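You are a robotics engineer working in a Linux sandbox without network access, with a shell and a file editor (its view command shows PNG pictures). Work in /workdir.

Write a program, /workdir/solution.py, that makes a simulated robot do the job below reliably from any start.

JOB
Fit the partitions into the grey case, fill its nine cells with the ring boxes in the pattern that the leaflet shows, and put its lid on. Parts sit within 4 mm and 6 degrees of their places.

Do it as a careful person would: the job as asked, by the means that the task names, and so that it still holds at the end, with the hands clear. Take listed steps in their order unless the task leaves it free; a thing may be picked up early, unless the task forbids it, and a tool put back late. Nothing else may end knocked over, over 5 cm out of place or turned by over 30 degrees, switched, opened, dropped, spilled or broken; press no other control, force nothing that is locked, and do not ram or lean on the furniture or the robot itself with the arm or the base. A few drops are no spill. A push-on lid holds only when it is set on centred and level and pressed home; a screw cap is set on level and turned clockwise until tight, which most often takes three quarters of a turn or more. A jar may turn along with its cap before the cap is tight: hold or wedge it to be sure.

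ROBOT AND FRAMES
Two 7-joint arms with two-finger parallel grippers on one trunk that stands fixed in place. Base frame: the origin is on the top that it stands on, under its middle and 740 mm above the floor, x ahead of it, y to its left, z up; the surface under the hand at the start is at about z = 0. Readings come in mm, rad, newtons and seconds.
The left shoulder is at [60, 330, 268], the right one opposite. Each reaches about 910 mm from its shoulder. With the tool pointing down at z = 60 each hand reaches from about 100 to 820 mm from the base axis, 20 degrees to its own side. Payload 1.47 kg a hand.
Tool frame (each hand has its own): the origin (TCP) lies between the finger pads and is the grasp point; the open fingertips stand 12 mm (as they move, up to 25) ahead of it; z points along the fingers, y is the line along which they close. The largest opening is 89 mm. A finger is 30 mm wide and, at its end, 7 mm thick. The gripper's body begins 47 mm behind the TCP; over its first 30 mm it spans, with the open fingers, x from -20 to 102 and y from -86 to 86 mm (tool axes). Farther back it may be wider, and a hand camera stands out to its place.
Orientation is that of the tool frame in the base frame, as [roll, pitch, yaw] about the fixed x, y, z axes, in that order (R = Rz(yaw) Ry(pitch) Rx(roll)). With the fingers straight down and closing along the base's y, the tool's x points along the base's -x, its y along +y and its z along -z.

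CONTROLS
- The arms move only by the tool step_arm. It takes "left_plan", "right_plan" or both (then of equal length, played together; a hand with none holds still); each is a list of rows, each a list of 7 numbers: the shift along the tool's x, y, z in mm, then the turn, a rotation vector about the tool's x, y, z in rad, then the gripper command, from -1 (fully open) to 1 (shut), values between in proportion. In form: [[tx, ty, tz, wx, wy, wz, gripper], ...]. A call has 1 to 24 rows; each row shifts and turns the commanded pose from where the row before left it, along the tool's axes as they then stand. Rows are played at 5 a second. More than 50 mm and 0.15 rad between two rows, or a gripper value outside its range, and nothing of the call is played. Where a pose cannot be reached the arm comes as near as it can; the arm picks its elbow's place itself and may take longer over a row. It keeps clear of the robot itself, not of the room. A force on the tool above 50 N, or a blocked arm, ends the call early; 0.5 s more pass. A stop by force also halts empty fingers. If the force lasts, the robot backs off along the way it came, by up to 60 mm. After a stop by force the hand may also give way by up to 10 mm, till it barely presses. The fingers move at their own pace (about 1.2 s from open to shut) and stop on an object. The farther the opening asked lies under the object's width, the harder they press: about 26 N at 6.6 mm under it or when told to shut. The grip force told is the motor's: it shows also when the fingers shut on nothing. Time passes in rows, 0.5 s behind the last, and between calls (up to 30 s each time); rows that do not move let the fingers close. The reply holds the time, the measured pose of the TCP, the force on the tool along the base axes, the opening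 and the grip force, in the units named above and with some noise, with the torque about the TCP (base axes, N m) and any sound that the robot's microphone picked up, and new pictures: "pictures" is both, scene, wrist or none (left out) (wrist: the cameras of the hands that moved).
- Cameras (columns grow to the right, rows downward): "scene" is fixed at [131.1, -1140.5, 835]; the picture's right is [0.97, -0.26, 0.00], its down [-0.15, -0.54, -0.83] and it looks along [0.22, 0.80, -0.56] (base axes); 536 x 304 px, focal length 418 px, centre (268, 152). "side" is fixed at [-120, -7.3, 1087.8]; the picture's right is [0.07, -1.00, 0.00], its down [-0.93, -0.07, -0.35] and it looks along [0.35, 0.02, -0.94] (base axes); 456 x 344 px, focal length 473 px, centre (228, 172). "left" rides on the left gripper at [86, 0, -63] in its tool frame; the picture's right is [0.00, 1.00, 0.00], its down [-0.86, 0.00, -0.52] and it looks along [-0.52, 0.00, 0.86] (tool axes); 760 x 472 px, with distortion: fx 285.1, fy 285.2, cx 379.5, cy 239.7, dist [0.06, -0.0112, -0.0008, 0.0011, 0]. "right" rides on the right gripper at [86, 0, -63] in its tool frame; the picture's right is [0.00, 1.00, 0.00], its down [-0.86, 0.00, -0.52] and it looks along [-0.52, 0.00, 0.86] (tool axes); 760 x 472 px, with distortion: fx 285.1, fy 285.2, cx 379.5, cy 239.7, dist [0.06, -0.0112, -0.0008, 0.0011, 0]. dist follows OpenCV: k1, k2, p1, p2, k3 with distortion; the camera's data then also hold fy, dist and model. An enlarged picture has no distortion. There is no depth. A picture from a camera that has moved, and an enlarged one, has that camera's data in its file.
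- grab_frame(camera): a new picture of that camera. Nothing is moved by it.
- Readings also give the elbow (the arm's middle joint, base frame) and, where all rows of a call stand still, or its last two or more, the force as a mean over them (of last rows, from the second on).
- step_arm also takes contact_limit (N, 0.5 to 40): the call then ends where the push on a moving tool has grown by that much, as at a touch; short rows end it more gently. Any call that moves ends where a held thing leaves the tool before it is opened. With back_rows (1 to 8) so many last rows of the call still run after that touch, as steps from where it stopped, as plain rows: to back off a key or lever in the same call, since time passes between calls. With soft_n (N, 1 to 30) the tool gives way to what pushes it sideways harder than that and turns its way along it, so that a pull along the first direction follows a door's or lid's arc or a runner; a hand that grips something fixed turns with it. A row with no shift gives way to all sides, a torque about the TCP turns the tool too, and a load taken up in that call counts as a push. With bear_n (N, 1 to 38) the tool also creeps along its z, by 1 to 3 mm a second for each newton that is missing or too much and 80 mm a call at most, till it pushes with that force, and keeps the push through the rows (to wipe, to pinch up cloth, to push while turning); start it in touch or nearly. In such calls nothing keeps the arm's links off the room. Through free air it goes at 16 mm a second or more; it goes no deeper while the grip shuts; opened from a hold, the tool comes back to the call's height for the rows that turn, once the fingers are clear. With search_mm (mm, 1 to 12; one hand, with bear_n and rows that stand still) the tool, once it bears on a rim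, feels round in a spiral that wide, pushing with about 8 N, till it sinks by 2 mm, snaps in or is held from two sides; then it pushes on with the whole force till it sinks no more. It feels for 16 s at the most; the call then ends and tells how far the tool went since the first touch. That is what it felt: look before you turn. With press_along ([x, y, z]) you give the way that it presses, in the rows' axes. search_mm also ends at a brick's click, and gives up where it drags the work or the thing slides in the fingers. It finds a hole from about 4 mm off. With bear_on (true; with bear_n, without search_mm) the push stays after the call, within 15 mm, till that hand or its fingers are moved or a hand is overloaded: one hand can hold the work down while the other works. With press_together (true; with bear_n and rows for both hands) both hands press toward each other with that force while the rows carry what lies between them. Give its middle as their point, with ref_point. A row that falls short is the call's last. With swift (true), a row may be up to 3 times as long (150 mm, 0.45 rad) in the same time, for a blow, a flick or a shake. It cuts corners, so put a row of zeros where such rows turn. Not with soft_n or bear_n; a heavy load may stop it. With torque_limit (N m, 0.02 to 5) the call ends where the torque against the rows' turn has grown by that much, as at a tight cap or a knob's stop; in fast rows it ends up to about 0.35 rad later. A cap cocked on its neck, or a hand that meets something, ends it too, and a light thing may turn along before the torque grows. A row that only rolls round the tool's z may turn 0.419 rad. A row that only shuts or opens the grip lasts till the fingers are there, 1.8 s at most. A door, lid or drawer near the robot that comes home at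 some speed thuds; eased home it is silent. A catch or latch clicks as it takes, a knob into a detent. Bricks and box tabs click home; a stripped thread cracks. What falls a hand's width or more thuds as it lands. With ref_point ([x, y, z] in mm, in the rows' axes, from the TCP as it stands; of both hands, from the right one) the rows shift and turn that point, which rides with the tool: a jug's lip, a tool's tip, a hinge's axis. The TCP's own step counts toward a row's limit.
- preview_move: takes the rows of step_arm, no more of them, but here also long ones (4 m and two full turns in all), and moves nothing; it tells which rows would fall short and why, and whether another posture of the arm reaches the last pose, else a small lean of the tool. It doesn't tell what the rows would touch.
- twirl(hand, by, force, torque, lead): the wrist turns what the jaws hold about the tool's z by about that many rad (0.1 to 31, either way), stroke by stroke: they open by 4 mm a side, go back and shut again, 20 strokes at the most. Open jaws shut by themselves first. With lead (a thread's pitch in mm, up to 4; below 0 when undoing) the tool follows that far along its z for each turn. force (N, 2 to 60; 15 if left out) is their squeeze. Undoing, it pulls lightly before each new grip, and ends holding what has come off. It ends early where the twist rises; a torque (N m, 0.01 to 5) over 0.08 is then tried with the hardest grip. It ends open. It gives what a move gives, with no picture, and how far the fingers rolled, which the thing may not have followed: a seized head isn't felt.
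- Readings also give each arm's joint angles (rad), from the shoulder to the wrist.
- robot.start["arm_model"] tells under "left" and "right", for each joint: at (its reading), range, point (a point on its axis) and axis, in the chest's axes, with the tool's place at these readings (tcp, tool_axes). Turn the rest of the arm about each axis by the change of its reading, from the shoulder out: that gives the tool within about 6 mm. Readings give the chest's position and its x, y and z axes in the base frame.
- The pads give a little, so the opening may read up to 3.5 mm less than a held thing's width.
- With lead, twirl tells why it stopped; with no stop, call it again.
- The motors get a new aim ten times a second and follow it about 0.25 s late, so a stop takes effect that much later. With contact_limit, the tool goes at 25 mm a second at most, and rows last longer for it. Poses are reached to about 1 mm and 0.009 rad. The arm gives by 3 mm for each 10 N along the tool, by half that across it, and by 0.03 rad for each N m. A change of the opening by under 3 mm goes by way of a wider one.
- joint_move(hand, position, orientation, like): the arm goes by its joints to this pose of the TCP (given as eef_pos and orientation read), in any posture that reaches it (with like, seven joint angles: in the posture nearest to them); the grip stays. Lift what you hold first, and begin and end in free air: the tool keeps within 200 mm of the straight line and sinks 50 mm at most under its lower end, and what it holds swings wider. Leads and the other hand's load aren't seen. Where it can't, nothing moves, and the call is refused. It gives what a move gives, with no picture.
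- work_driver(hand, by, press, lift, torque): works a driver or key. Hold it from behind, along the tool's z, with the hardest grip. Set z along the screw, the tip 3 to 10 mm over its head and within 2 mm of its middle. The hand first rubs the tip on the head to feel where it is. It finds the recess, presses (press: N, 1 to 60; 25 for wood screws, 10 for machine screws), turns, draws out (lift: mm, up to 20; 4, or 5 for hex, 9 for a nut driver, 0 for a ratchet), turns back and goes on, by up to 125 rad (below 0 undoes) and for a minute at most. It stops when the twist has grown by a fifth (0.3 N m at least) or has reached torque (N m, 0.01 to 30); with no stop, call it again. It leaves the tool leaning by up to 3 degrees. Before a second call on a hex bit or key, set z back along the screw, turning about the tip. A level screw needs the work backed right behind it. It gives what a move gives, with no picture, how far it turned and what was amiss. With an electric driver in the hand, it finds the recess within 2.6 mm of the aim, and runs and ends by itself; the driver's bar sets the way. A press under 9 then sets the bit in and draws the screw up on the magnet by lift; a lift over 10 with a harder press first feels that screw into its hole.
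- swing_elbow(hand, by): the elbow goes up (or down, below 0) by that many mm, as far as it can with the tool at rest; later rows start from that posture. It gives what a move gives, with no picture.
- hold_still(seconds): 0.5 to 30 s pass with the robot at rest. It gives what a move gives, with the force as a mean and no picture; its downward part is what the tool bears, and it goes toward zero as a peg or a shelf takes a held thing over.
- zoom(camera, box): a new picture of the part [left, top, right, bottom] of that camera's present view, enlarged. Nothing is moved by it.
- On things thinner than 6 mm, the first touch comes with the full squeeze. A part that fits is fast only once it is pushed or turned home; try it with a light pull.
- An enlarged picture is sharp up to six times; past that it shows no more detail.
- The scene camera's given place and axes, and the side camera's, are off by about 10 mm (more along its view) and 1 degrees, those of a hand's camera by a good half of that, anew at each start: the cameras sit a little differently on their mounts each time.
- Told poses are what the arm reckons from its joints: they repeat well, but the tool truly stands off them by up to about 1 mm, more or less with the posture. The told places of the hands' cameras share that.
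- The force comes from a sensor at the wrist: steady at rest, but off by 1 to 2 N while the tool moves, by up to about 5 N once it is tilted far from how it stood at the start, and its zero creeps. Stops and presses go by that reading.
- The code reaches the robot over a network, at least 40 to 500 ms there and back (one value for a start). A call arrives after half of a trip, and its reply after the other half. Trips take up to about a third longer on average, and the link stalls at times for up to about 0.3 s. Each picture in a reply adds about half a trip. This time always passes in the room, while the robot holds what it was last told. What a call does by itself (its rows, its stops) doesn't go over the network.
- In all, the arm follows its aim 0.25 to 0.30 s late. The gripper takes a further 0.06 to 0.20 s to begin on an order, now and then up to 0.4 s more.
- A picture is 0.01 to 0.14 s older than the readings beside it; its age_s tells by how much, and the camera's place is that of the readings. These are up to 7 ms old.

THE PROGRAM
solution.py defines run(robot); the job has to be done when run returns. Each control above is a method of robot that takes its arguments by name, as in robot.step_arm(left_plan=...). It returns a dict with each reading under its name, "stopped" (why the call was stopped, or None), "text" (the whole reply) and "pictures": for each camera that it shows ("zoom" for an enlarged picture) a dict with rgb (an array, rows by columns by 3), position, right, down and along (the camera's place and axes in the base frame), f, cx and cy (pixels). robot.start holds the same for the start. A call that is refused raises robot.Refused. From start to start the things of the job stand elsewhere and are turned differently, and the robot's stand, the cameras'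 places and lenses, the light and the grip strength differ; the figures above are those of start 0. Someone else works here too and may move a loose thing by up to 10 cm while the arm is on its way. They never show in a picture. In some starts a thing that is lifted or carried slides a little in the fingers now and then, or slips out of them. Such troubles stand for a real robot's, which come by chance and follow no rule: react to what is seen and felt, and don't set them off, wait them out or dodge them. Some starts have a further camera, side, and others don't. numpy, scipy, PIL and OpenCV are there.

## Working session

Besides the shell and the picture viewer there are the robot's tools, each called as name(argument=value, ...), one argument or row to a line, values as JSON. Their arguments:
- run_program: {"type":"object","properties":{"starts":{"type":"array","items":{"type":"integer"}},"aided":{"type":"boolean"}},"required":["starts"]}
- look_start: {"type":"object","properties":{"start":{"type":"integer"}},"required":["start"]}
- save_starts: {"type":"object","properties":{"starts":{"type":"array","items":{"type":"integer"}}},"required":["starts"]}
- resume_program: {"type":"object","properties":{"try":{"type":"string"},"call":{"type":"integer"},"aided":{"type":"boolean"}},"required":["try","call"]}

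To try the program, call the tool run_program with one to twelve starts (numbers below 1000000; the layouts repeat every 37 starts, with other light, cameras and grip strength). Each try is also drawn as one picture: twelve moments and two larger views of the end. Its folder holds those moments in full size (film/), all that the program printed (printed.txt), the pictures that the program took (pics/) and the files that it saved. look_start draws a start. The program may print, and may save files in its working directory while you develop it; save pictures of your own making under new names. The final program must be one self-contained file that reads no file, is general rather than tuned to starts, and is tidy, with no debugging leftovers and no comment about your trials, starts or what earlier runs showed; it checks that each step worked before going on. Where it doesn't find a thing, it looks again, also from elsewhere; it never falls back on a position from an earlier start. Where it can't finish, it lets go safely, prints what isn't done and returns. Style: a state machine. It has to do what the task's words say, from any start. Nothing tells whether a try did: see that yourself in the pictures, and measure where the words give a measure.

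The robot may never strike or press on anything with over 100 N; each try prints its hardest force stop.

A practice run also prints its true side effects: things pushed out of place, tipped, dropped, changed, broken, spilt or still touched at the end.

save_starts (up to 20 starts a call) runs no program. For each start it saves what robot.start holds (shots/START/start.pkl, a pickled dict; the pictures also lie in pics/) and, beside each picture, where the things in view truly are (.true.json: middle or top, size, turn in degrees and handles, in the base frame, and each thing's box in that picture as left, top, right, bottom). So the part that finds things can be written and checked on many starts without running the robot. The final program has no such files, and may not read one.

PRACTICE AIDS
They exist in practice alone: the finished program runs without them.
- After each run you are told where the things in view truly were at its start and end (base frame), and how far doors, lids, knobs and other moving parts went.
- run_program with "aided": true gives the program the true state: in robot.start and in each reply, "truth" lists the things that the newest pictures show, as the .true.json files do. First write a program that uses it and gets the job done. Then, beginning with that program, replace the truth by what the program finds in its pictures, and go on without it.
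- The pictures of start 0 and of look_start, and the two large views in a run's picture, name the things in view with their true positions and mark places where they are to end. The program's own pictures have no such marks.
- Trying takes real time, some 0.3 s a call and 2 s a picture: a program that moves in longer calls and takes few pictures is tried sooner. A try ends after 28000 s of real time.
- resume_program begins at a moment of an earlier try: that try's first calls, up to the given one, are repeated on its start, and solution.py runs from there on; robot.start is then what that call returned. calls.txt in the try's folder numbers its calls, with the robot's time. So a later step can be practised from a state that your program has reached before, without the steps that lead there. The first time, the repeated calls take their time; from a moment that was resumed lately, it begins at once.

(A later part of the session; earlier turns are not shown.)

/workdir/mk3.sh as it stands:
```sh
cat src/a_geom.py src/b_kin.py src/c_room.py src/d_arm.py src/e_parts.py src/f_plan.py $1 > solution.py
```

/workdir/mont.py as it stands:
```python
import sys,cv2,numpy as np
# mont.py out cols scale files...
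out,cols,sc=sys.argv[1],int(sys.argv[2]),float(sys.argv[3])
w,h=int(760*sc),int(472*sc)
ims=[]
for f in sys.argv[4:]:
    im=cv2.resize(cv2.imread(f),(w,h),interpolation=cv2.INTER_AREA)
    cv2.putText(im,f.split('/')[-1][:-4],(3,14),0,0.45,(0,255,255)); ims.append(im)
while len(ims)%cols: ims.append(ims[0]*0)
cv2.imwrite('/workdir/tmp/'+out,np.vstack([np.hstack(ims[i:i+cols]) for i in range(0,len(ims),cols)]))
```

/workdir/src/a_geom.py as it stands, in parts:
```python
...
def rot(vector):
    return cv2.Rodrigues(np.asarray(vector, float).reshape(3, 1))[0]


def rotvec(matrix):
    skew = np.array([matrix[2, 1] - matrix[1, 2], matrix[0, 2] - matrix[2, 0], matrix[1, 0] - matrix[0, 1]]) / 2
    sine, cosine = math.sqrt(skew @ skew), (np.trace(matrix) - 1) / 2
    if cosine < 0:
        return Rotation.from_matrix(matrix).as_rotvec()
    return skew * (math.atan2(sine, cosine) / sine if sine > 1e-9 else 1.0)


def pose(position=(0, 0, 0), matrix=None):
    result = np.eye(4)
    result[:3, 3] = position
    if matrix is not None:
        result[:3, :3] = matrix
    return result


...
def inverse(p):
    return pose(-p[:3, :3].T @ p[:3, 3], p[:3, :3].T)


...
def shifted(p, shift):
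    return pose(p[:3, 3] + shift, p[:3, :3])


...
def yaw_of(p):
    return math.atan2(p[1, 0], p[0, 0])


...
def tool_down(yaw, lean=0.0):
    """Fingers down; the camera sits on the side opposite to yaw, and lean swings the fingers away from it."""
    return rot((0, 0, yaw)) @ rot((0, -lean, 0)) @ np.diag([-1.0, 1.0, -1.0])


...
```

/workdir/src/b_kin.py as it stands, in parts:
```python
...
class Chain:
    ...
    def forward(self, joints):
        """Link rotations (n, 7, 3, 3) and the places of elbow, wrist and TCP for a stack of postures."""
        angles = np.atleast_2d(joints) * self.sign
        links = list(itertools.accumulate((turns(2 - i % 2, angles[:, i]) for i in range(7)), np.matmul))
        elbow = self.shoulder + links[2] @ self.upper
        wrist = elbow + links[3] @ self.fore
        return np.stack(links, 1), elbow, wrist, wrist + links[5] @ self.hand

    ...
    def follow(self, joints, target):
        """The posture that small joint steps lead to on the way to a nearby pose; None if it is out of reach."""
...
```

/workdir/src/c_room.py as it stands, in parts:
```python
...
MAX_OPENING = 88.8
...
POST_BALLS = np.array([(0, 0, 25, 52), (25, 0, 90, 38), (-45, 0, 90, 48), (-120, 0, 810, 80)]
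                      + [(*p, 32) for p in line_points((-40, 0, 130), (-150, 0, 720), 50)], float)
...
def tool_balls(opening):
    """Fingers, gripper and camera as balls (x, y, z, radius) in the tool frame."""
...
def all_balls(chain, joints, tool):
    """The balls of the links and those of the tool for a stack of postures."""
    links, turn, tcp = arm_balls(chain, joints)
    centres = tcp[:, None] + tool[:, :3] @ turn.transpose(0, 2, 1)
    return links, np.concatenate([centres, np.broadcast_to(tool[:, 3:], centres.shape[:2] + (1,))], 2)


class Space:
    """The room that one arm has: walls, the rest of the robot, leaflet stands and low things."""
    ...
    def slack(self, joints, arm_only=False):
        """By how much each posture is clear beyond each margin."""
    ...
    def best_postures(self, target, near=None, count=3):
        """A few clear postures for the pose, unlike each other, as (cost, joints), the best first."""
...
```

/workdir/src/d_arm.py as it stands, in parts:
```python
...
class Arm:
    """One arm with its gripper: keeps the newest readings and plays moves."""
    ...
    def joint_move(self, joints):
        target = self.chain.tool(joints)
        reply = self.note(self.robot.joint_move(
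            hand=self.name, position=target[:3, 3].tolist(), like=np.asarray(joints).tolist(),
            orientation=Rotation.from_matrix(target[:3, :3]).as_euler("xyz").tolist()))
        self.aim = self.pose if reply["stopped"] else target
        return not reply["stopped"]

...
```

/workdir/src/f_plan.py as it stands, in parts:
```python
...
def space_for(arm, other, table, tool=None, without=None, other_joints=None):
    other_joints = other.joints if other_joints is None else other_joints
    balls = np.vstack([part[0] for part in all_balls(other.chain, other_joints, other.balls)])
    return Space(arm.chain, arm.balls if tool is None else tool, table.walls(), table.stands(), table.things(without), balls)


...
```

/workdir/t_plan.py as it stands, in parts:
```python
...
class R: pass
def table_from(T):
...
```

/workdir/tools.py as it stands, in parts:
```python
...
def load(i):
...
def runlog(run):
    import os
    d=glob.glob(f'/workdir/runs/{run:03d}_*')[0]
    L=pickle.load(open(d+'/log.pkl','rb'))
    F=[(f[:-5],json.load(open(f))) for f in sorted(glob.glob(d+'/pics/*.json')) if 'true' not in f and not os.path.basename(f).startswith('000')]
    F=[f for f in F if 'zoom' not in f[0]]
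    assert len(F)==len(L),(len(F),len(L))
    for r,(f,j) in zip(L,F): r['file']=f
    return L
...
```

```bash
cd /workdir; cat > t_a.py <<'E'
from t_plan import *
for i,h,w,a,b in ((6,0,39,[0.33,-0.61,-0.61,2.78,1.82,-0.56,-0.48],[0.41,-0.43,-0.36,2.68,1.2,-0.15,-0.6]),(7,1,56,[1.14,0.53,0,1.66,0,0.96,-0.43],[1.42,0.34,0.04,1.92,-0.02,0.89,0.79]),(16,0,14,[1.29,0.12,-0.32,1.66,0.04,1.36,2.53],[1.26,1.24,0.59,0.49,-0.56,1.49,-0.04])):
    s,T=load(i); r=R(); r.start=s; rd=dict(s); arms=[Arm(r,x,rd) for x in ('left','right')]; t=table_from(T)
    A,B=arms[h],arms[1-h]; sp=space_for(A,B,t,tool_balls(w),None,B.parking)
    Q=np.array(a)+np.linspace(0,1,9)[:,None]*(np.array(b)-a)
    print(i); tcp=A.chain.forward(Q)[3]
    for q,p,sl in zip(Q,tcp,sp.slack(Q)+sp.MARGINS): 
        links,tool=all_balls(A.chain,q,sp.tool); al=np.vstack([links[0,6:],tool[0]]); D=np.linalg.norm(al[:,None,:3]-sp.robot[None,:,:3],axis=2)-al[:,None,3]-sp.robot[None,:,3]; k=np.unravel_index(D.argmin(),D.shape)
        print(p.round(),sl.round(),round(D.min()),k[0]+6,al[k[0]].round(),k[1],sp.robot[k[1]].round())
print(A.chain.low,A.chain.high)
E
python3 t_a.py; sed -n 10,27p runs/010_start7/printed.txt | cut -c1-150; sed -n 38,46p runs/010_start15/printed.txt | cut -c1-200;  sed -n 42,48p runs/010_start20/printed.txt | cut -c1-200
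```

```text
6
[335. 558. 185.] [101. 268.  88. 357. 258. 136.] 197 6 [ 37. 264. 268.  54.] 6 [-58.   0. 228.  32.]
[364. 551. 199.] [104. 268.  90. 344. 238. 151.] 197 6 [ 37. 264. 268.  54.] 6 [-58.   0. 228.  32.]
[391. 541. 212.] [113. 268.  93. 332. 216. 159.] 197 6 [ 36. 264. 268.  54.] 6 [-58.   0. 228.  32.]
[418. 525. 224.] [126. 268.  96. 318. 193. 156.] 197 6 [ 35. 264. 268.  54.] 6 [-58.   0. 228.  32.]
[442. 506. 235.] [144. 268.  99. 305. 171. 160.] 197 6 [ 35. 265. 268.  54.] 6 [-58.   0. 228.  32.]
[465. 483. 244.] [166. 268. 103. 293. 150. 168.] 197 6 [ 34. 265. 268.  54.] 6 [-58.   0. 228.  32.]
[484. 457. 252.] [193. 268. 107. 281. 135. 175.] 197 6 [ 33. 265. 268.  54.] 6 [-58.   0. 228.  32.]
[501. 429. 257.] [205. 268. 112. 270. 124. 182.] 197 6 [ 33. 266. 268.  54.] 6 [-58.   0. 228.  32.]
[515. 398. 260.] [192. 268. 117. 260. 115. 189.] 198 6 [ 32. 266. 268.  54.] 6 [-58.   0. 228.  32.]
7
[307. 207. 111.] [362. 268. 131. 255. 172.  63.] 164 68 [253. 208. 151.  17.] 20 [ 60. 330. 168.  48.]
[283. 210. 113.] [384. 268. 131. 276. 194.  54.] 139 68 [230. 217. 152.  17.] 20 [ 60. 330. 168.  48.]
[259. 212. 115.] [404. 268. 116. 297. 216.  53.] 116 68 [207. 225. 154.  17.] 20 [ 60. 330. 168.  48.]
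[236. 213. 116.] [415. 268.  94. 318. 238.  54.] 94 68 [185. 231. 155.  17.] 20 [ 60. 330. 168.  48.]
[212. 213. 117.] [419. 268.  75. 339. 261.  56.] 75 68 [164. 237. 157.  17.] 20 [ 60. 330. 168.  48.]
[189. 212. 119.] [425. 268.  57. 360. 284.  57.] 57 68 [143. 241. 158.  17.] 20 [ 60. 330. 168.  48.]
[166. 209. 120.] [433. 268.  43. 381. 302.  58.] 43 68 [124. 243. 159.  17.] 20 [ 60. 330. 168.  48.]
[143. 206. 121.] [442. 268.  32. 401. 317.  59.] 32 68 [105. 244. 160.  17.] 20 [ 60. 330. 168.  48.]
[121. 201. 122.] [454. 268.  26. 420. 332.  60.] 26 68 [ 87. 244. 160.  17.] 20 [ 60. 330. 168.  48.]
16
[ 341. -101.  314.] [118. 268. 118. 321. 253. 263.] 156 20 [340. -99. 576.  44.] 49 [ 481. -274.  578.   25.]
[ 322. -155.  301.] [121. 268. 120. 340. 262. 248.] 141 20 [ 302. -166.  562.   44.] 49 [ 481. -274.  578.   25.]
[ 297. -206.  282.] [121. 268. 110. 359. 270. 229.] 110 20 [ 263. -223.  541.   44.] 28 [ 109. -359.  560.   52.]
[ 268. -252.  258.] [121. 268.  57. 377. 272. 204.] 57 20 [ 226. -270.  516.   44.] 28 [ 109. -359.  560.   52.]
[ 238. -292.  233.] [122. 268.  27. 395. 292. 177.] 27 20 [ 195. -307.  490.   44.] 28 [ 109. -359.  560.   52.]
[ 212. -324.  205.] [122. 268.  22. 406. 319. 151.] 22 20 [ 173. -335.  464.   44.] 28 [ 109. -359.  560.   52.]
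[ 192. -349.  177.] [122. 268.  14. 391. 332. 122.] 14 20 [ 163. -356.  437.   44.] 26 [  58. -348.  447.   48.]
[ 181. -367.  146.] [122. 268.  20. 371. 334.  93.] 20 46 [ 158. -373.  250.   36.] 22 [  60. -330.  268.   52.]
[ 182. -376.  112.] [123. 268.  30. 351. 321.  59.] 30 46 [ 164. -377.  217.   36.] 21 [  60. -330.  218.   48.]
[-3.05 -2.02 -3.05 -0.05 -3.05 -1.66 -3.05] [3.05 2.06 3.05 3.16 3.05 3.11 3.05]
    placed (array([0., 0., 0.]), -90.0, 0, [3.0, 25.0])
long partition at (-28, 0) in the case left cost 1.5 lean 0 width 3 [ 263. -115.   17.]
  closed l t92 [ 262.6 -103.    38.3] err [-0.4  0.  -0.4] F [ 0.2 -0.1  0.1] T [ 0.01  0.03 -0.01] w 2.8  []
    lifted off [ 0.4 -0.8  0.5] -0.0 tilt 0 [65.0, 87.0] 
    hover off [ 0.2 -0.5  0.2] 0.2 tilt 0 [31.0, 53.0] 
  lowered l t102 [337.3 151.   54.9] err [0. 0. 0.] F [ 0.1 -0.1  0. ] T [ 0.02  0.01 -0.01] w 2.8 stopped in row 6 (left hand): the force on the tool
    gap 19.6
    placed (array([ 1.,  0., 11.]), -90.0, 7, [3.0, 48.0])
short partition at (0, 34) in the case left cost 2.0 lean 0 width 3 [ 297. -115.   17.]
  closed l t117 [ 296.9 -115.    38.4] err [-0.1  0.  -0.3] F [0.4 0.  0.1] T [-0.02  0.05 -0.01] w 2.8  []
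    lifted off [ 0.2 -0.1 -0.3] -0.0 tilt 0 [64.0, 87.0] 
    hover off [0.1 0.  0.4] 0.0 tilt 0 [30.0, 53.0] 
  lowered l t128 [364.8 173.5  42. ] err [0. 0. 0.] F [ 0.2  0.  -0.5] T [ 0.02  0.02 -0.02] w 2.8 stopped in row 10 (left hand): the force on the too
    gap 6.6
    placed (array([0., 0., 0.]), 0.0, 0, [3.0, 25.0])
short partition at (0, -34) in the case left cost 1.4 lean 0 width 3 [ 331. -115.   17.]
  closed l t142 [ 331.2 -115.1   38. ] err [ 0.2 -0.1 -0.7] F [0.1 0.  0.3] T [ 0.    0.01 -0.01] w 2.8  []
  LIFT STOP l t145 [ 330.3 -113.9   69.3] err [0. 0. 0.] F [-0.2 -0.5  0.3] T [ 0.07 -0.03 -0.02] w 0.0 stopped in row 5 (left hand): the held thing l
    gap -0.1
    placed (array([0., 0., 0.]), 90.0, 0, [3.0, 43.0])
red ring box at (56, -68) in the case left cost 2.0 lean 0 width 40.0 [297. 287.  20.]
    lifted off [-0.5  0.  -0.1] 0.0 tilt 0 [58.0, 98.0] 
    hover off [-0.9 -0.3 -2.5] 0.0 tilt 0 [46.0, 86.0] 
  SLID [-0.29  0.88 -2.5 ]
    gap -0.1
    placed (array([1., 1., 0.]), -90.0, 0, [3.0, 43.0])
cream ring box at (0, 68) in the case left cost 1.4 lean 0 width 40.0 [175.  59.  20.]
green ring box at (56, 0) in the case left cost 1.2 lean 0 width 40.0 [210. 691.  20.]
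  HIT l t143 [210.5 691.6  62. ] err [0. 0. 0.] F [-0.3 -0.4  1.3] T [-0.01  0.    0.01] w 55.9 stopped in row 8 (left hand): the force on the tool changed by as much as was asked; the commanded pose 
{'name': 'green ring box', 'centre': [164.0, 729.0, 20.0], 'size': [54.0, 40.0, 40.0], 'yaw': -166.0, 'tilt': 0, 'foot_top_z': [0.0, 40.0]}
green ring box at (56, 0) in the case left cost 1.2 lean 0 width 40.0 [210. 691.  20.]
  MOVED (np.float64(59.665735560705194), np.float64(0.017453292519943566)) {'name': 'green ring box', 'centre': [164.0, 729.0, 20.0], 'size': [54.0, 40.0, 40.0], 'yaw': -166.0, 'tilt': 0, 'foot_top_z'
green ring box at (56, 0) in the case left cost 1.2 lean 0 width 40.0 [164. 729.  20.]
    lifted off [-0.1 -0.2  0.5] 0.0 tilt 0 [58.0, 99.0] 
```

```bash
cd /workdir; grep -rhi "fall short\|falls short\|in reach" runs/00[2-8]*/printed.txt | cut -c1-420 | sort | uniq -c | sort -rn | head -14; python3 - <<'E'
from tools import *
s,T=load(0); print(s.keys()); print(s['text'][-900:])
E
```

```text
      2     every row is in reach ['stopped', 'text', 'every row is in reach', 'pictures']
      1     right hand would fall short: row 1, 2 (row 1: the arm would meet the robot's body; short by 36.0 mm and 0.157 rad; no clear posture reaches the last pose from here) ['stopped', 'text', 'right hand would fall short', 'pictures']
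      1     right hand would fall short: row 1, 2 (row 1: the arm would meet the other arm; short by 55.0 mm and 0.14 rad; no clear posture reaches the last pose from here) ['stopped', 'text', 'right hand would fall short', 'pictures']
      1     right hand would fall short: row 1, 2 (row 1: joint 2, 7 at its end (1 is at the shoulder); short by 81.0 mm and 0.367 rad; no clear posture reaches the last pose from here) ['stopped', 'text', 'right hand would fall short', 'pictures']
      1     right hand would fall short: row 1, 2 (row 1: joint 2, 7 at its end (1 is at the shoulder); short by 46.0 mm and 0.262 rad; another posture of the arm reaches the last pose) ['stopped', 'text', 'right hand would fall short', 'pictures']
      1     left hand would fall short: row 1, 2 (row 1: the arm would meet the robot's body; short by 89.0 mm and 0.0 rad; no clear posture reaches the last pose from here) ['stopped', 'text', 'left hand would fall short', 'pictures']
      1     left hand would fall short: row 1, 2 (row 1: the arm would meet the robot's body; short by 46.0 mm and 0.262 rad; no clear posture reaches the last pose from here) ['stopped', 'text', 'left hand would fall short', 'pictures']
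      1     left hand would fall short: row 1, 2 (row 1: the arm would meet the robot's body; short by 235.0 mm and 1.571 rad; no clear posture reaches the last pose from here; it does with the tool turned by [-0.209, -0.157, 0.0] rad about the base axes) ['stopped', 'text', 'left hand would fall short', 'pictures']
      1     left hand would fall short: row 1, 2 (row 1: the arm would meet the robot's body; short by 210.0 mm and 0.75 rad; no clear posture reaches the last pose from here; it does with the tool turned by [-0.367, -0.367, 0.0] rad about the base axes) ['stopped', 'text', 'left hand would fall short', 'pictures']
      1     left hand would fall short: row 1, 2 (row 1: the arm would meet the other arm; short by 76.0 mm and 0.175 rad; no clear posture reaches the last pose from here) ['stopped', 'text', 'left hand would fall short', 'pictures']
dict_keys(['stopped', 'text', 't', 'left_eef_pos', 'left_orientation', 'left_contact_force', 'left_wrist_torque', 'left_grip_width', 'left_grip_force', 'left_joint angles', 'left_elbow', 'right_eef_pos', 'right_orientation', 'right_contact_force', 'right_wrist_torque', 'right_grip_width', 'right_grip_force', 'right_joint angles', 'right_elbow', 'chest position', 'chest axes', 'pictures', 'arm_model'])
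t: 0.0
left_eef_pos: [381.9, 261.2, 306.7]
left_orientation: [-3.142, 0.0, -3.141]
left_contact_force: [0.0, 0.0, 0.0]
left_wrist_torque: [0.0, 0.0, 0.0]
left_grip_width: 88.8
left_grip_force: 0.1
left_joint angles: [0.599, -0.541, -0.302, 2.29, -0.157, 1.375, -2.772]
left_elbow: [-21.0, 404.0, 544.8]
right_eef_pos: [434.7, -158.2, 237.9]
right_orientation: [-3.142, 0.0, -3.14]
right_contact_force: [0.0, 0.0, 0.0]
right_wrist_torque: [0.0, 0.0, 0.0]
right_grip_width: 88.8
right_grip_force: 0.0
right_joint angles: [1.457, -0.344, -0.932, 2.213, -0.3, 1.157, -2.463]
right_elbow: [93.9, -404.0, 553.9]
chest position: [-0.1, 0.1, 268.0]
chest axes: [[1.0, 0.0004, 0.0], [-0.0004, 1.0, 0.0], [0.0, 0.0, 1.0]]
```

```bash
cd /workdir; cat > e7.py <<'E'


import pickle, time
def run(robot):
    rd=dict(robot.start); L,R=[Arm(robot,h,rd) for h in ('left','right')]
    L.joint_move(L.parking); R.joint_move(R.parking)
    sp=Space(R.chain,R.balls,[],[],[],np.vstack([b[0] for b in all_balls(L.chain,L.joints,L.balls)]))
    rng=np.random.default_rng(0); out=[]; t0=time.time()
    for name,ob,base,spread in (('other',(60,330),-0.6,0.9),('post',(0,0),-0.2,0.9),('own',(60,-330),0.3,0.9)):
        d=np.array([math.cos(base),math.sin(base),0])
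        R.joint_move(sp.best_postures(pose(np.r_[ob,160]+d*300,tool_down(math.atan2(ob[1]+d[1]*300+330,ob[0]+d[0]*300-60))))[0][1])
        y0=yaw_of(R.aim)+math.pi
        for k in range(80):
            a=base+rng.uniform(-spread,spread); d=np.array([math.cos(a),math.sin(a),0]); z=rng.choice([42,50,120]); w=rng.choice([14,56])
            Rm=tool_down(y0+rng.uniform(-2.6,2.6),rng.choice([0,0,0,0.25,-0.25,0.45,-0.45]))
            A=pose(np.r_[ob,z]+d*270,Rm); B=pose(np.r_[ob,z]+d*50,Rm); g=1-2*w/MAX_OPENING
            rows=[]; c=R.aim
            for T in (A,B):
                D=inverse(c)@T; rows.append([float(v) for v in np.r_[D[:3,3],rotvec(D[:3,:3]),g]]); c=T
            r=robot.preview_move(right_plan=rows)
            out.append(dict(name=name,A=A,B=B,w=w,q=R.joints,aim=R.aim,ql=L.joints,text=r['text']))
            pickle.dump(out,open('prev.pkl','wb'))
            if time.time()-t0>420: return
    print(time.time()-t0)
E
./mk3.sh e7.py
```

```text
(no output)
```

run_program(
  starts=[7],
  aided=true,
)

```text
start 7: the program ran to its end; ended at 74 s after 245 calls; force stops 0; side effects: none; picture: runs/011_start7/film.png
truly, at the start (base frame, mm): long partition middle [229.0, -115.0, 17.0], turned -90.0 degrees; short partition middle [297.0, -115.0, 17.0], turned -90.0 degrees; long partition middle [263.0, -115.0, 17.0], turned -90.0 degrees; short partition middle [331.0, -115.0, 17.0], turned -90.0 degrees; red ring box middle [276.0, 353.0, 20.0], turned -65.0 degrees; green ring box middle [323.0, 476.0, 20.0], turned -77.0 degrees; blue ring box middle [393.0, 573.0, 20.0], turned -173.0 degrees; cream ring box middle [202.0, 198.0, 20.0], turned -52.0 degrees; yellow ring box middle [584.0, 537.0, 20.0], turned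 -144.0 degrees; cream ring box middle [292.0, 571.0, 20.0], turned -154.0 degrees; blue ring box middle [109.0, 462.0, 20.0], turned -76.0 degrees; green ring box middle [120.0, 204.0, 20.0], turned -141.0 degrees; red ring box middle [402.0, 319.0, 20.0], turned -89.0 degrees; window lid middle [520.0, -139.0, 24.0], turned -100.0 degrees; trade case middle [365.0, 140.0, 13.0], turned -90.0 degrees; case leaflet middle [585.0, 267.0, 133.0], turned -86.0 degrees
truly, at the end (base frame, mm): long partition middle [229.0, -115.0, 17.0], turned -90.0 degrees; short partition middle [297.0, -115.0, 17.0], turned -90.0 degrees; long partition middle [263.0, -115.0, 17.0], turned -90.0 degrees; short partition middle [331.0, -115.0, 17.0], turned -90.0 degrees; red ring box middle [276.0, 353.0, 20.0], turned -65.0 degrees; green ring box middle [323.0, 476.0, 20.0], turned -77.0 degrees; blue ring box middle [393.0, 573.0, 20.0], turned -173.0 degrees; cream ring box middle [202.0, 198.0, 20.0], turned -52.0 degrees; yellow ring box middle [584.0, 537.0, 20.0], turned -144.0 degrees; cream ring box middle [292.0, 571.0, 20.0], turned -154.0 degrees; blue ring box middle [109.0, 462.0, 20.0], turned -76.0 degrees; green ring box middle [120.0, 204.0, 20.0], turned -141.0 degrees; red ring box middle [402.0, 319.0, 20.0], turned -89.0 degrees; window lid middle [520.0, -139.0, 24.0], turned -100.0 degrees; reel platter middle [340.0, -365.0, 12.0], turned -90.0 degrees; keeper disc middle [445.0, -365.0, 8.0], turned -90.0 degrees
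162.60005259513855
```

```bash
cd /workdir; cat > t_b.py <<'E'
from t_plan import *
import re
s,T=load(7); r=R(); r.start=s; rd=dict(s); L,A=[Arm(r,x,rd) for x in ('left','right')]
D=pickle.load(open('runs/011_start7/prev.pkl','rb')); data=[]
for d in D:
    m=re.search(r'row 2 \(row 2: ([^;]*); short by ([\d.]+) mm and ([\d.]+) rad',d['text'])
    if not m or 'meet' not in m[1]: continue
    u=d['A'][:3,3]-d['B'][:3,3]; u/=np.linalg.norm(u); P=shifted(d['B'],u*float(m[2]))
    q=d['q']; rv=rotvec(d['aim'][:3,:3].T@d['A'][:3,:3])
    for k in np.linspace(0,1,15):
        if q is not None: q=A.chain.follow(q,pose(d['aim'][:3,3]*(1-k)+k*d['A'][:3,3],d['aim'][:3,:3]@rot(rv*k)))
    for k in np.linspace(0,1,8):
        if q is not None: q=A.chain.follow(q,pose(d['A'][:3,3]*(1-k)+k*P[:3,3],P[:3,:3]))
    if q is None: continue
    data.append((d,P,q,m))
pickle.dump([(d,P,q,m[1],float(m[3])) for d,P,q,m in data],open('tmp/stops.pkl','wb'))
for d,P,q,m in data:
    tb=tool_balls(d['w']); links,tool=all_balls(A.chain,q,tb); al=np.vstack([links[0,7:],tool[0]])
    ob={'other':all_balls(L.chain,d['ql'],tb)[0][0],'post':POST_BALLS,'own':links[0,:7]}[d['name']]
    if d['name']=='own': al=al[9:]
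    G=np.linalg.norm(al[:,None,:3]-ob[None,:,:3],axis=2)-al[:,None,3]-ob[None,:,3]; k=np.unravel_index(G.argmin(),G.shape)
    n=len(al)-len(tb); who=tb[k[0]-n].round() if k[0]>=n else f'link{k[0]+23-n}'
    c={'other':(60,330),'post':(0,0),'own':(60,-330)}[d['name']]; v=P[:3,:3].T@(np.r_[c,P[2,3]]-P[:3,3])
    print(d['name'],m[1][19:],m[3],'w',d['w'],'z',int(P[2,3]),'lean',round(math.degrees(math.acos(-P[2,2]))),'dir',round(math.degrees(math.atan2(v[1],v[0]))),'dist',round(np.linalg.norm(v)),'GAP',round(G.min()),who,k[1])
E
python3 t_b.py | sort -k1,1 -s | awk '{print}' | cut -c1-130 | head -190
```

```text
other the robot's body 0.0 w 14 z 50 lean 0 dir -53 dist 133 GAP 34 [ 86.   0. -71.  25.] 2
other the other arm 0.0 w 14 z 120 lean 26 dir 11 dist 124 GAP 6 [ 86.   0. -71.  25.] 4
other the robot's body 0.0 w 14 z 50 lean 0 dir -22 dist 168 GAP 21 [ 86.   0. -71.  25.] 2
other the robot's body 0.0 w 56 z 50 lean 26 dir 140 dist 107 GAP 14 [-14.  34.  21.   1.] 0
other the robot's body 0.0 w 56 z 120 lean 14 dir 60 dist 122 GAP 24 [  0.  54. -39.  17.] 3
other the robot's body 0.0 w 14 z 50 lean 0 dir 56 dist 141 GAP 43 [   0.   18. -105.   36.] 3
other the other arm 0.0 w 56 z 120 lean 14 dir 2 dist 146 GAP 8 [ 86.   0. -71.  25.] 4
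other the other arm 0.0 w 56 z 50 lean 26 dir -16 dist 223 GAP 21 link20 5
other the other arm 0.0 w 56 z 120 lean 0 dir 39 dist 123 GAP 8 [ 86.   0. -71.  25.] 3
other the other arm 0.0 w 56 z 120 lean 26 dir 25 dist 183 GAP 6 link20 8
other the robot's body 0.0 w 56 z 42 lean 0 dir -14 dist 175 GAP 21 [ 86.   0. -71.  25.] 2
other the other arm 0.0 w 56 z 120 lean 14 dir 67 dist 150 GAP 33 [  0.  54. -39.  17.] 3
other the other arm 0.0 w 56 z 50 lean 26 dir 37 dist 186 GAP 18 link20 5
other the robot's body 0.0 w 14 z 42 lean 14 dir -67 dist 142 GAP 52 [  0. -33. -36.  17.] 1
other the robot's body 0.0 w 14 z 50 lean 26 dir 119 dist 156 GAP 39 [   0.   18. -105.   36.] 3
other the other arm 0.0 w 56 z 120 lean 0 dir 14 dist 174 GAP 23 [ 86.   0. -71.  25.] 3
other the robot's body 0.0 w 14 z 50 lean 14 dir 66 dist 159 GAP 50 [   0.   18. -105.   36.] 3
other the robot's body 0.0 w 56 z 120 lean 26 dir 49 dist 120 GAP 21 [ 86.   0. -71.  25.] 4
other the robot's body 0.0 w 14 z 42 lean 26 dir -32 dist 126 GAP 19 [ 86.   0. -71.  25.] 3
other the other arm 0.0 w 56 z 120 lean 26 dir -4 dist 131 GAP 12 [ 86.   0. -71.  25.] 4
other the robot's body 0.0 w 56 z 42 lean 26 dir 124 dist 152 GAP 28 link20 5
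other the other arm 0.0 w 14 z 120 lean 26 dir 97 dist 142 GAP 49 [  0.  33. -36.  17.] 3
other the other arm 0.0 w 56 z 50 lean 26 dir 159 dist 214 GAP 18 link20 5
other the other arm 0.0 w 56 z 50 lean 26 dir 157 dist 214 GAP 20 link20 5
other the other arm 0.0 w 14 z 120 lean 14 dir 1 dist 146 GAP 8 [ 86.   0. -71.  25.] 4
other the other arm 0.0 w 56 z 120 lean 0 dir 8 dist 178 GAP 23 [ 86.   0. -71.  25.] 3
other the robot's body 0.0 w 56 z 50 lean 0 dir 4 dist 178 GAP 20 [ 86.   0. -71.  25.] 2
other the robot's body 0.0 w 14 z 42 lean 0 dir 11 dist 181 GAP 25 [ 86.   0. -71.  25.] 2
other the other arm 0.0 w 14 z 120 lean 0 dir 101 dist 155 GAP 54 [   0.   18. -105.   36.] 4
other the robot's body 0.0 w 14 z 50 lean 0 dir 66 dist 149 GAP 49 [   0.   18. -105.   36.] 3
other the other arm 0.0 w 14 z 42 lean 26 dir -38 dist 212 GAP 36 link19 5
own the robot's body 0.0 w 14 z 120 lean 26 dir -4 dist 134 GAP 15 [ 86.   0. -71.  25.] 4
own the robot's body 0.0 w 56 z 42 lean 14 dir -30 dist 141 GAP 17 [ 86.   0. -71.  25.] 2
own the robot's body 0.0 w 56 z 120 lean 14 dir -125 dist 118 GAP 24 [  0. -54. -39.  17.] 3
own the robot's body 0.0 w 14 z 42 lean 26 dir 13 dist 225 GAP 20 link20 5
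own the robot's body 0.0 w 56 z 42 lean 0 dir 17 dist 192 GAP 40 link19 5
own the robot's body 0.0 w 56 z 50 lean 0 dir 22 dist 188 GAP 39 link19 5
own the robot's body 0.0 w 14 z 120 lean 26 dir -16 dist 134 GAP 17 [ 86.   0. -71.  25.] 4
own the robot's body 0.0 w 56 z 42 lean 26 dir -133 dist 120 GAP 22 [-14. -34.  21.   1.] 0
own the robot's body 0.0 w 14 z 42 lean 26 dir -130 dist 117 GAP 31 [-14. -13.  24.   1.] 0
own the robot's body 0.0 w 56 z 50 lean 14 dir -23 dist 152 GAP 24 [ 86.   0. -71.  25.] 2
own the robot's body 0.0 w 14 z 42 lean 14 dir -52 dist 222 GAP 42 link19 5
own the robot's body 0.0 w 14 z 50 lean 26 dir -30 dist 131 GAP 21 [ 86.   0. -71.  25.] 3
own the robot's body 0.0 w 56 z 120 lean 0 dir -14 dist 177 GAP 25 [ 86.   0. -71.  25.] 3
own the robot's body 0.0 w 14 z 50 lean 0 dir -8 dist 189 GAP 31 [ 86.   0. -71.  25.] 2
post the robot's body 0.0 w 56 z 50 lean 0 dir -176 dist 66 GAP 2 [  0. -39. -24.  14.] 1
post the robot's body 0.0 w 14 z 50 lean 14 dir 114 dist 106 GAP -7 [  0.  33. -36.  17.] 1
post the robot's body 0.0 w 56 z 50 lean 14 dir 120 dist 106 GAP -6 [  0.  54. -39.  17.] 1
post the robot's body 0.0 w 56 z 50 lean 14 dir 62 dist 105 GAP -17 [  0.  54. -39.  17.] 1
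post the robot's body 0.0 w 56 z 42 lean 0 dir -160 dist 71 GAP -3 [   0.  -18. -105.   36.] 1
post the robot's body 0.0 w 14 z 42 lean 14 dir 45 dist 97 GAP -3 [ 86.   0. -71.  25.] 1
post the robot's body 0.0 w 14 z 42 lean 0 dir 120 dist 106 GAP 3 [  0.  33. -36.  17.] 1
post the robot's body 0.0 w 56 z 120 lean 26 dir 116 dist 67 GAP -24 [-5. 34. 21.  1.] 1
post the robot's body 0.0 w 56 z 50 lean 0 dir 137 dist 93 GAP -7 [  0.  54. -39.  17.] 1
post the robot's body 0.0 w 14 z 120 lean 26 dir -156 dist 99 GAP -4 link20 8
post the robot's body 0.0 w 56 z 50 lean 26 dir 154 dist 77 GAP -2 [-14.  29.  21.   1.] 0
post the robot's body 0.0 w 56 z 42 lean 14 dir 103 dist 113 GAP -9 [  0.  54. -39.  17.] 1
post the robot's body 0.0 w 14 z 120 lean 0 dir 71 dist 73 GAP -6 [14. 13. 24.  1.] 1
post the robot's body 0.0 w 56 z 50 lean 14 dir 75 dist 111 GAP -11 [  0.  54. -39.  17.] 1
post the robot's body 0.0 w 56 z 42 lean 14 dir 146 dist 84 GAP -9 [   0.   18. -105.   36.] 1
post the robot's body 0.0 w 14 z 42 lean 26 dir 146 dist 266 GAP 187 [-14.  13.  24.   1.] 0
post the robot's body 0.0 w 14 z 120 lean 0 dir 65 dist 69 GAP -12 [14. 13. 24.  1.] 1
post the robot's body 0.0 w 56 z 42 lean 0 dir 178 dist 71 GAP 4 [   0.  -18. -105.   36.] 1
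post the robot's body 0.0 w 14 z 50 lean 0 dir 174 dist 69 GAP 2 [-14.   8.  24.   1.] 0
post the robot's body 0.0 w 56 z 42 lean 14 dir 83 dist 113 GAP -15 [  0.  54. -39.  17.] 1
post the robot's body 0.0 w 56 z 50 lean 14 dir 127 dist 99 GAP -9 [  0.  54. -39.  17.] 1
post the robot's body 0.0 w 14 z 50 lean 14 dir 99 dist 113 GAP 2 [  0.  33. -36.  17.] 1
post the robot's body 0.0 w 56 z 50 lean 0 dir 69 dist 109 GAP -16 [  0.  54. -39.  17.] 1
post the robot's body 0.0 w 14 z 42 lean 14 dir 112 dist 109 GAP 9 [  0.  33. -36.  17.] 1
post the robot's body 0.0 w 56 z 120 lean 0 dir 104 dist 79 GAP -19 [-14.  34.  21.   1.] 1
post the robot's body 0.0 w 56 z 42 lean 14 dir 97 dist 113 GAP -14 [  0.  54. -39.  17.] 1
post the robot's body 0.0 w 14 z 120 lean 26 dir 142 dist 69 GAP -7 link19 9
post the robot's body 0.0 w 56 z 42 lean 26 dir 102 dist 119 GAP -10 [  0.  54. -39.  17.] 1
post the robot's body 0.0 w 56 z 120 lean 14 dir 104 dist 88 GAP -3 [-14.  34.  21.   1.] 1
```

```bash
cd /workdir; cat > t_b2.py <<'E'
from t_plan import *
s,T=load(7); r=R(); r.start=s; rd=dict(s); L,A=[Arm(r,x,rd) for x in ('left','right')]
D=pickle.load(open('tmp/stops.pkl','rb'))
def hull(w):
    h=np.array([(0,w/2,12,18),(0,w/2+6,-20,20),(0,62,-58,26),(0,42,-100,40)],float)
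    return np.vstack([h,h*(1,-1,1,1),[(0,0,-140,44),(86,0,-71,28),(55,0,-115,25)]])
res={}
for d,P,q,why,ang in D:
    tb=hull(d['w']); links,tool=all_balls(A.chain,q,tb); al=np.vstack([links[0,7:],tool[0]])
    ob={'other':all_balls(L.chain,d['ql'],tb)[0][0],'post':POST_BALLS,'own':links[0,:7]}[d['name']]
    if d['name']=='own': al=al[9:]
    G=np.linalg.norm(al[:,None,:3]-ob[None,:,:3],axis=2)-al[:,None,3]-ob[None,:,3]; k=np.unravel_index(G.argmin(),G.shape)
    n=len(al)-len(tb); who=str(np.abs(tb[k[0]-n]).astype(int)[[0,2]]) if k[0]>=n else f'link{k[0]+23-n}'
    res.setdefault((d['name'],who),[]).append((round(G.min()),int(k[1])))
for k in sorted(res): print(k,sorted(res[k]))
E
python3 t_b2.py
```

```text
('other', '[  0 100]') [(6, 2), (13, 2), (14, 4), (16, 3), (22, 3)]
('other', '[ 0 12]') [(14, 0)]
('other', '[ 0 58]') [(14, 3), (16, 3), (22, 3), (23, 2), (24, 2), (26, 2)]
('other', '[86 71]') [(3, 4), (5, 3), (5, 4), (5, 4), (9, 4), (16, 3), (17, 2), (18, 2), (18, 2), (18, 4), (20, 3), (20, 3), (22, 2)]
('other', 'link19') [(36, 5)]
('other', 'link20') [(6, 8), (18, 5), (18, 5), (20, 5), (21, 5)]
('own', '[ 0 12]') [(21, 0), (31, 0)]
('own', '[ 0 58]') [(16, 3)]
('own', '[86 71]') [(12, 4), (14, 2), (14, 4), (18, 3), (21, 2), (22, 3), (28, 2), (37, 2), (37, 2)]
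('own', 'link19') [(42, 5)]
('own', 'link20') [(20, 5)]
('post', '[  0 100]') [(-13, 1), (-6, 1), (1, 1)]
('post', '[ 0 12]') [(-31, 1), (-21, 1), (-14, 1), (-9, 1), (-5, 1), (-3, 0)]
('post', '[ 0 20]') [(-5, 1), (-2, 1)]
('post', '[ 0 58]') [(-35, 1), (-32, 1), (-31, 1), (-31, 1), (-30, 1), (-29, 1), (-27, 1), (-25, 1), (-20, 1), (-20, 1), (-19, 1), (-18, 1), (-12, 1), (-11, 1), (185, 1)]
('post', '[86 71]') [(-6, 1)]
('post', 'link19') [(-7, 9)]
('post', 'link20') [(-4, 8)]
```

```bash
cd /workdir; python3 - <<'E'
p='tools.py'; s=open(p).read()
s=s.replace("d=glob.glob(f'/workdir/runs/{run:03d}_*')[0]","d='/workdir/runs/'+run")
open(p,'w').write(s)
from tools import *
import subprocess
R=['009_start0','010_start2','010_start6','010_start7','010_start15','010_start16','010_start20']
f=[]
for r in R[1:]:
    L=runlog(r)
    f+=[[x for x in L if x['label']=='calib' and x['arm']=='left'][0]['file']+'.png',[x for x in L if x['label']=='over'][0]['file']+'.png',[x for x in L if x['label']=='hover'][-1 if r in('010_start2','010_start16') else 6]['file']+'.png']
subprocess.run(['python3','mont.py','m1.png','3','0.66']+f)
E
```

```text
(no output)
```

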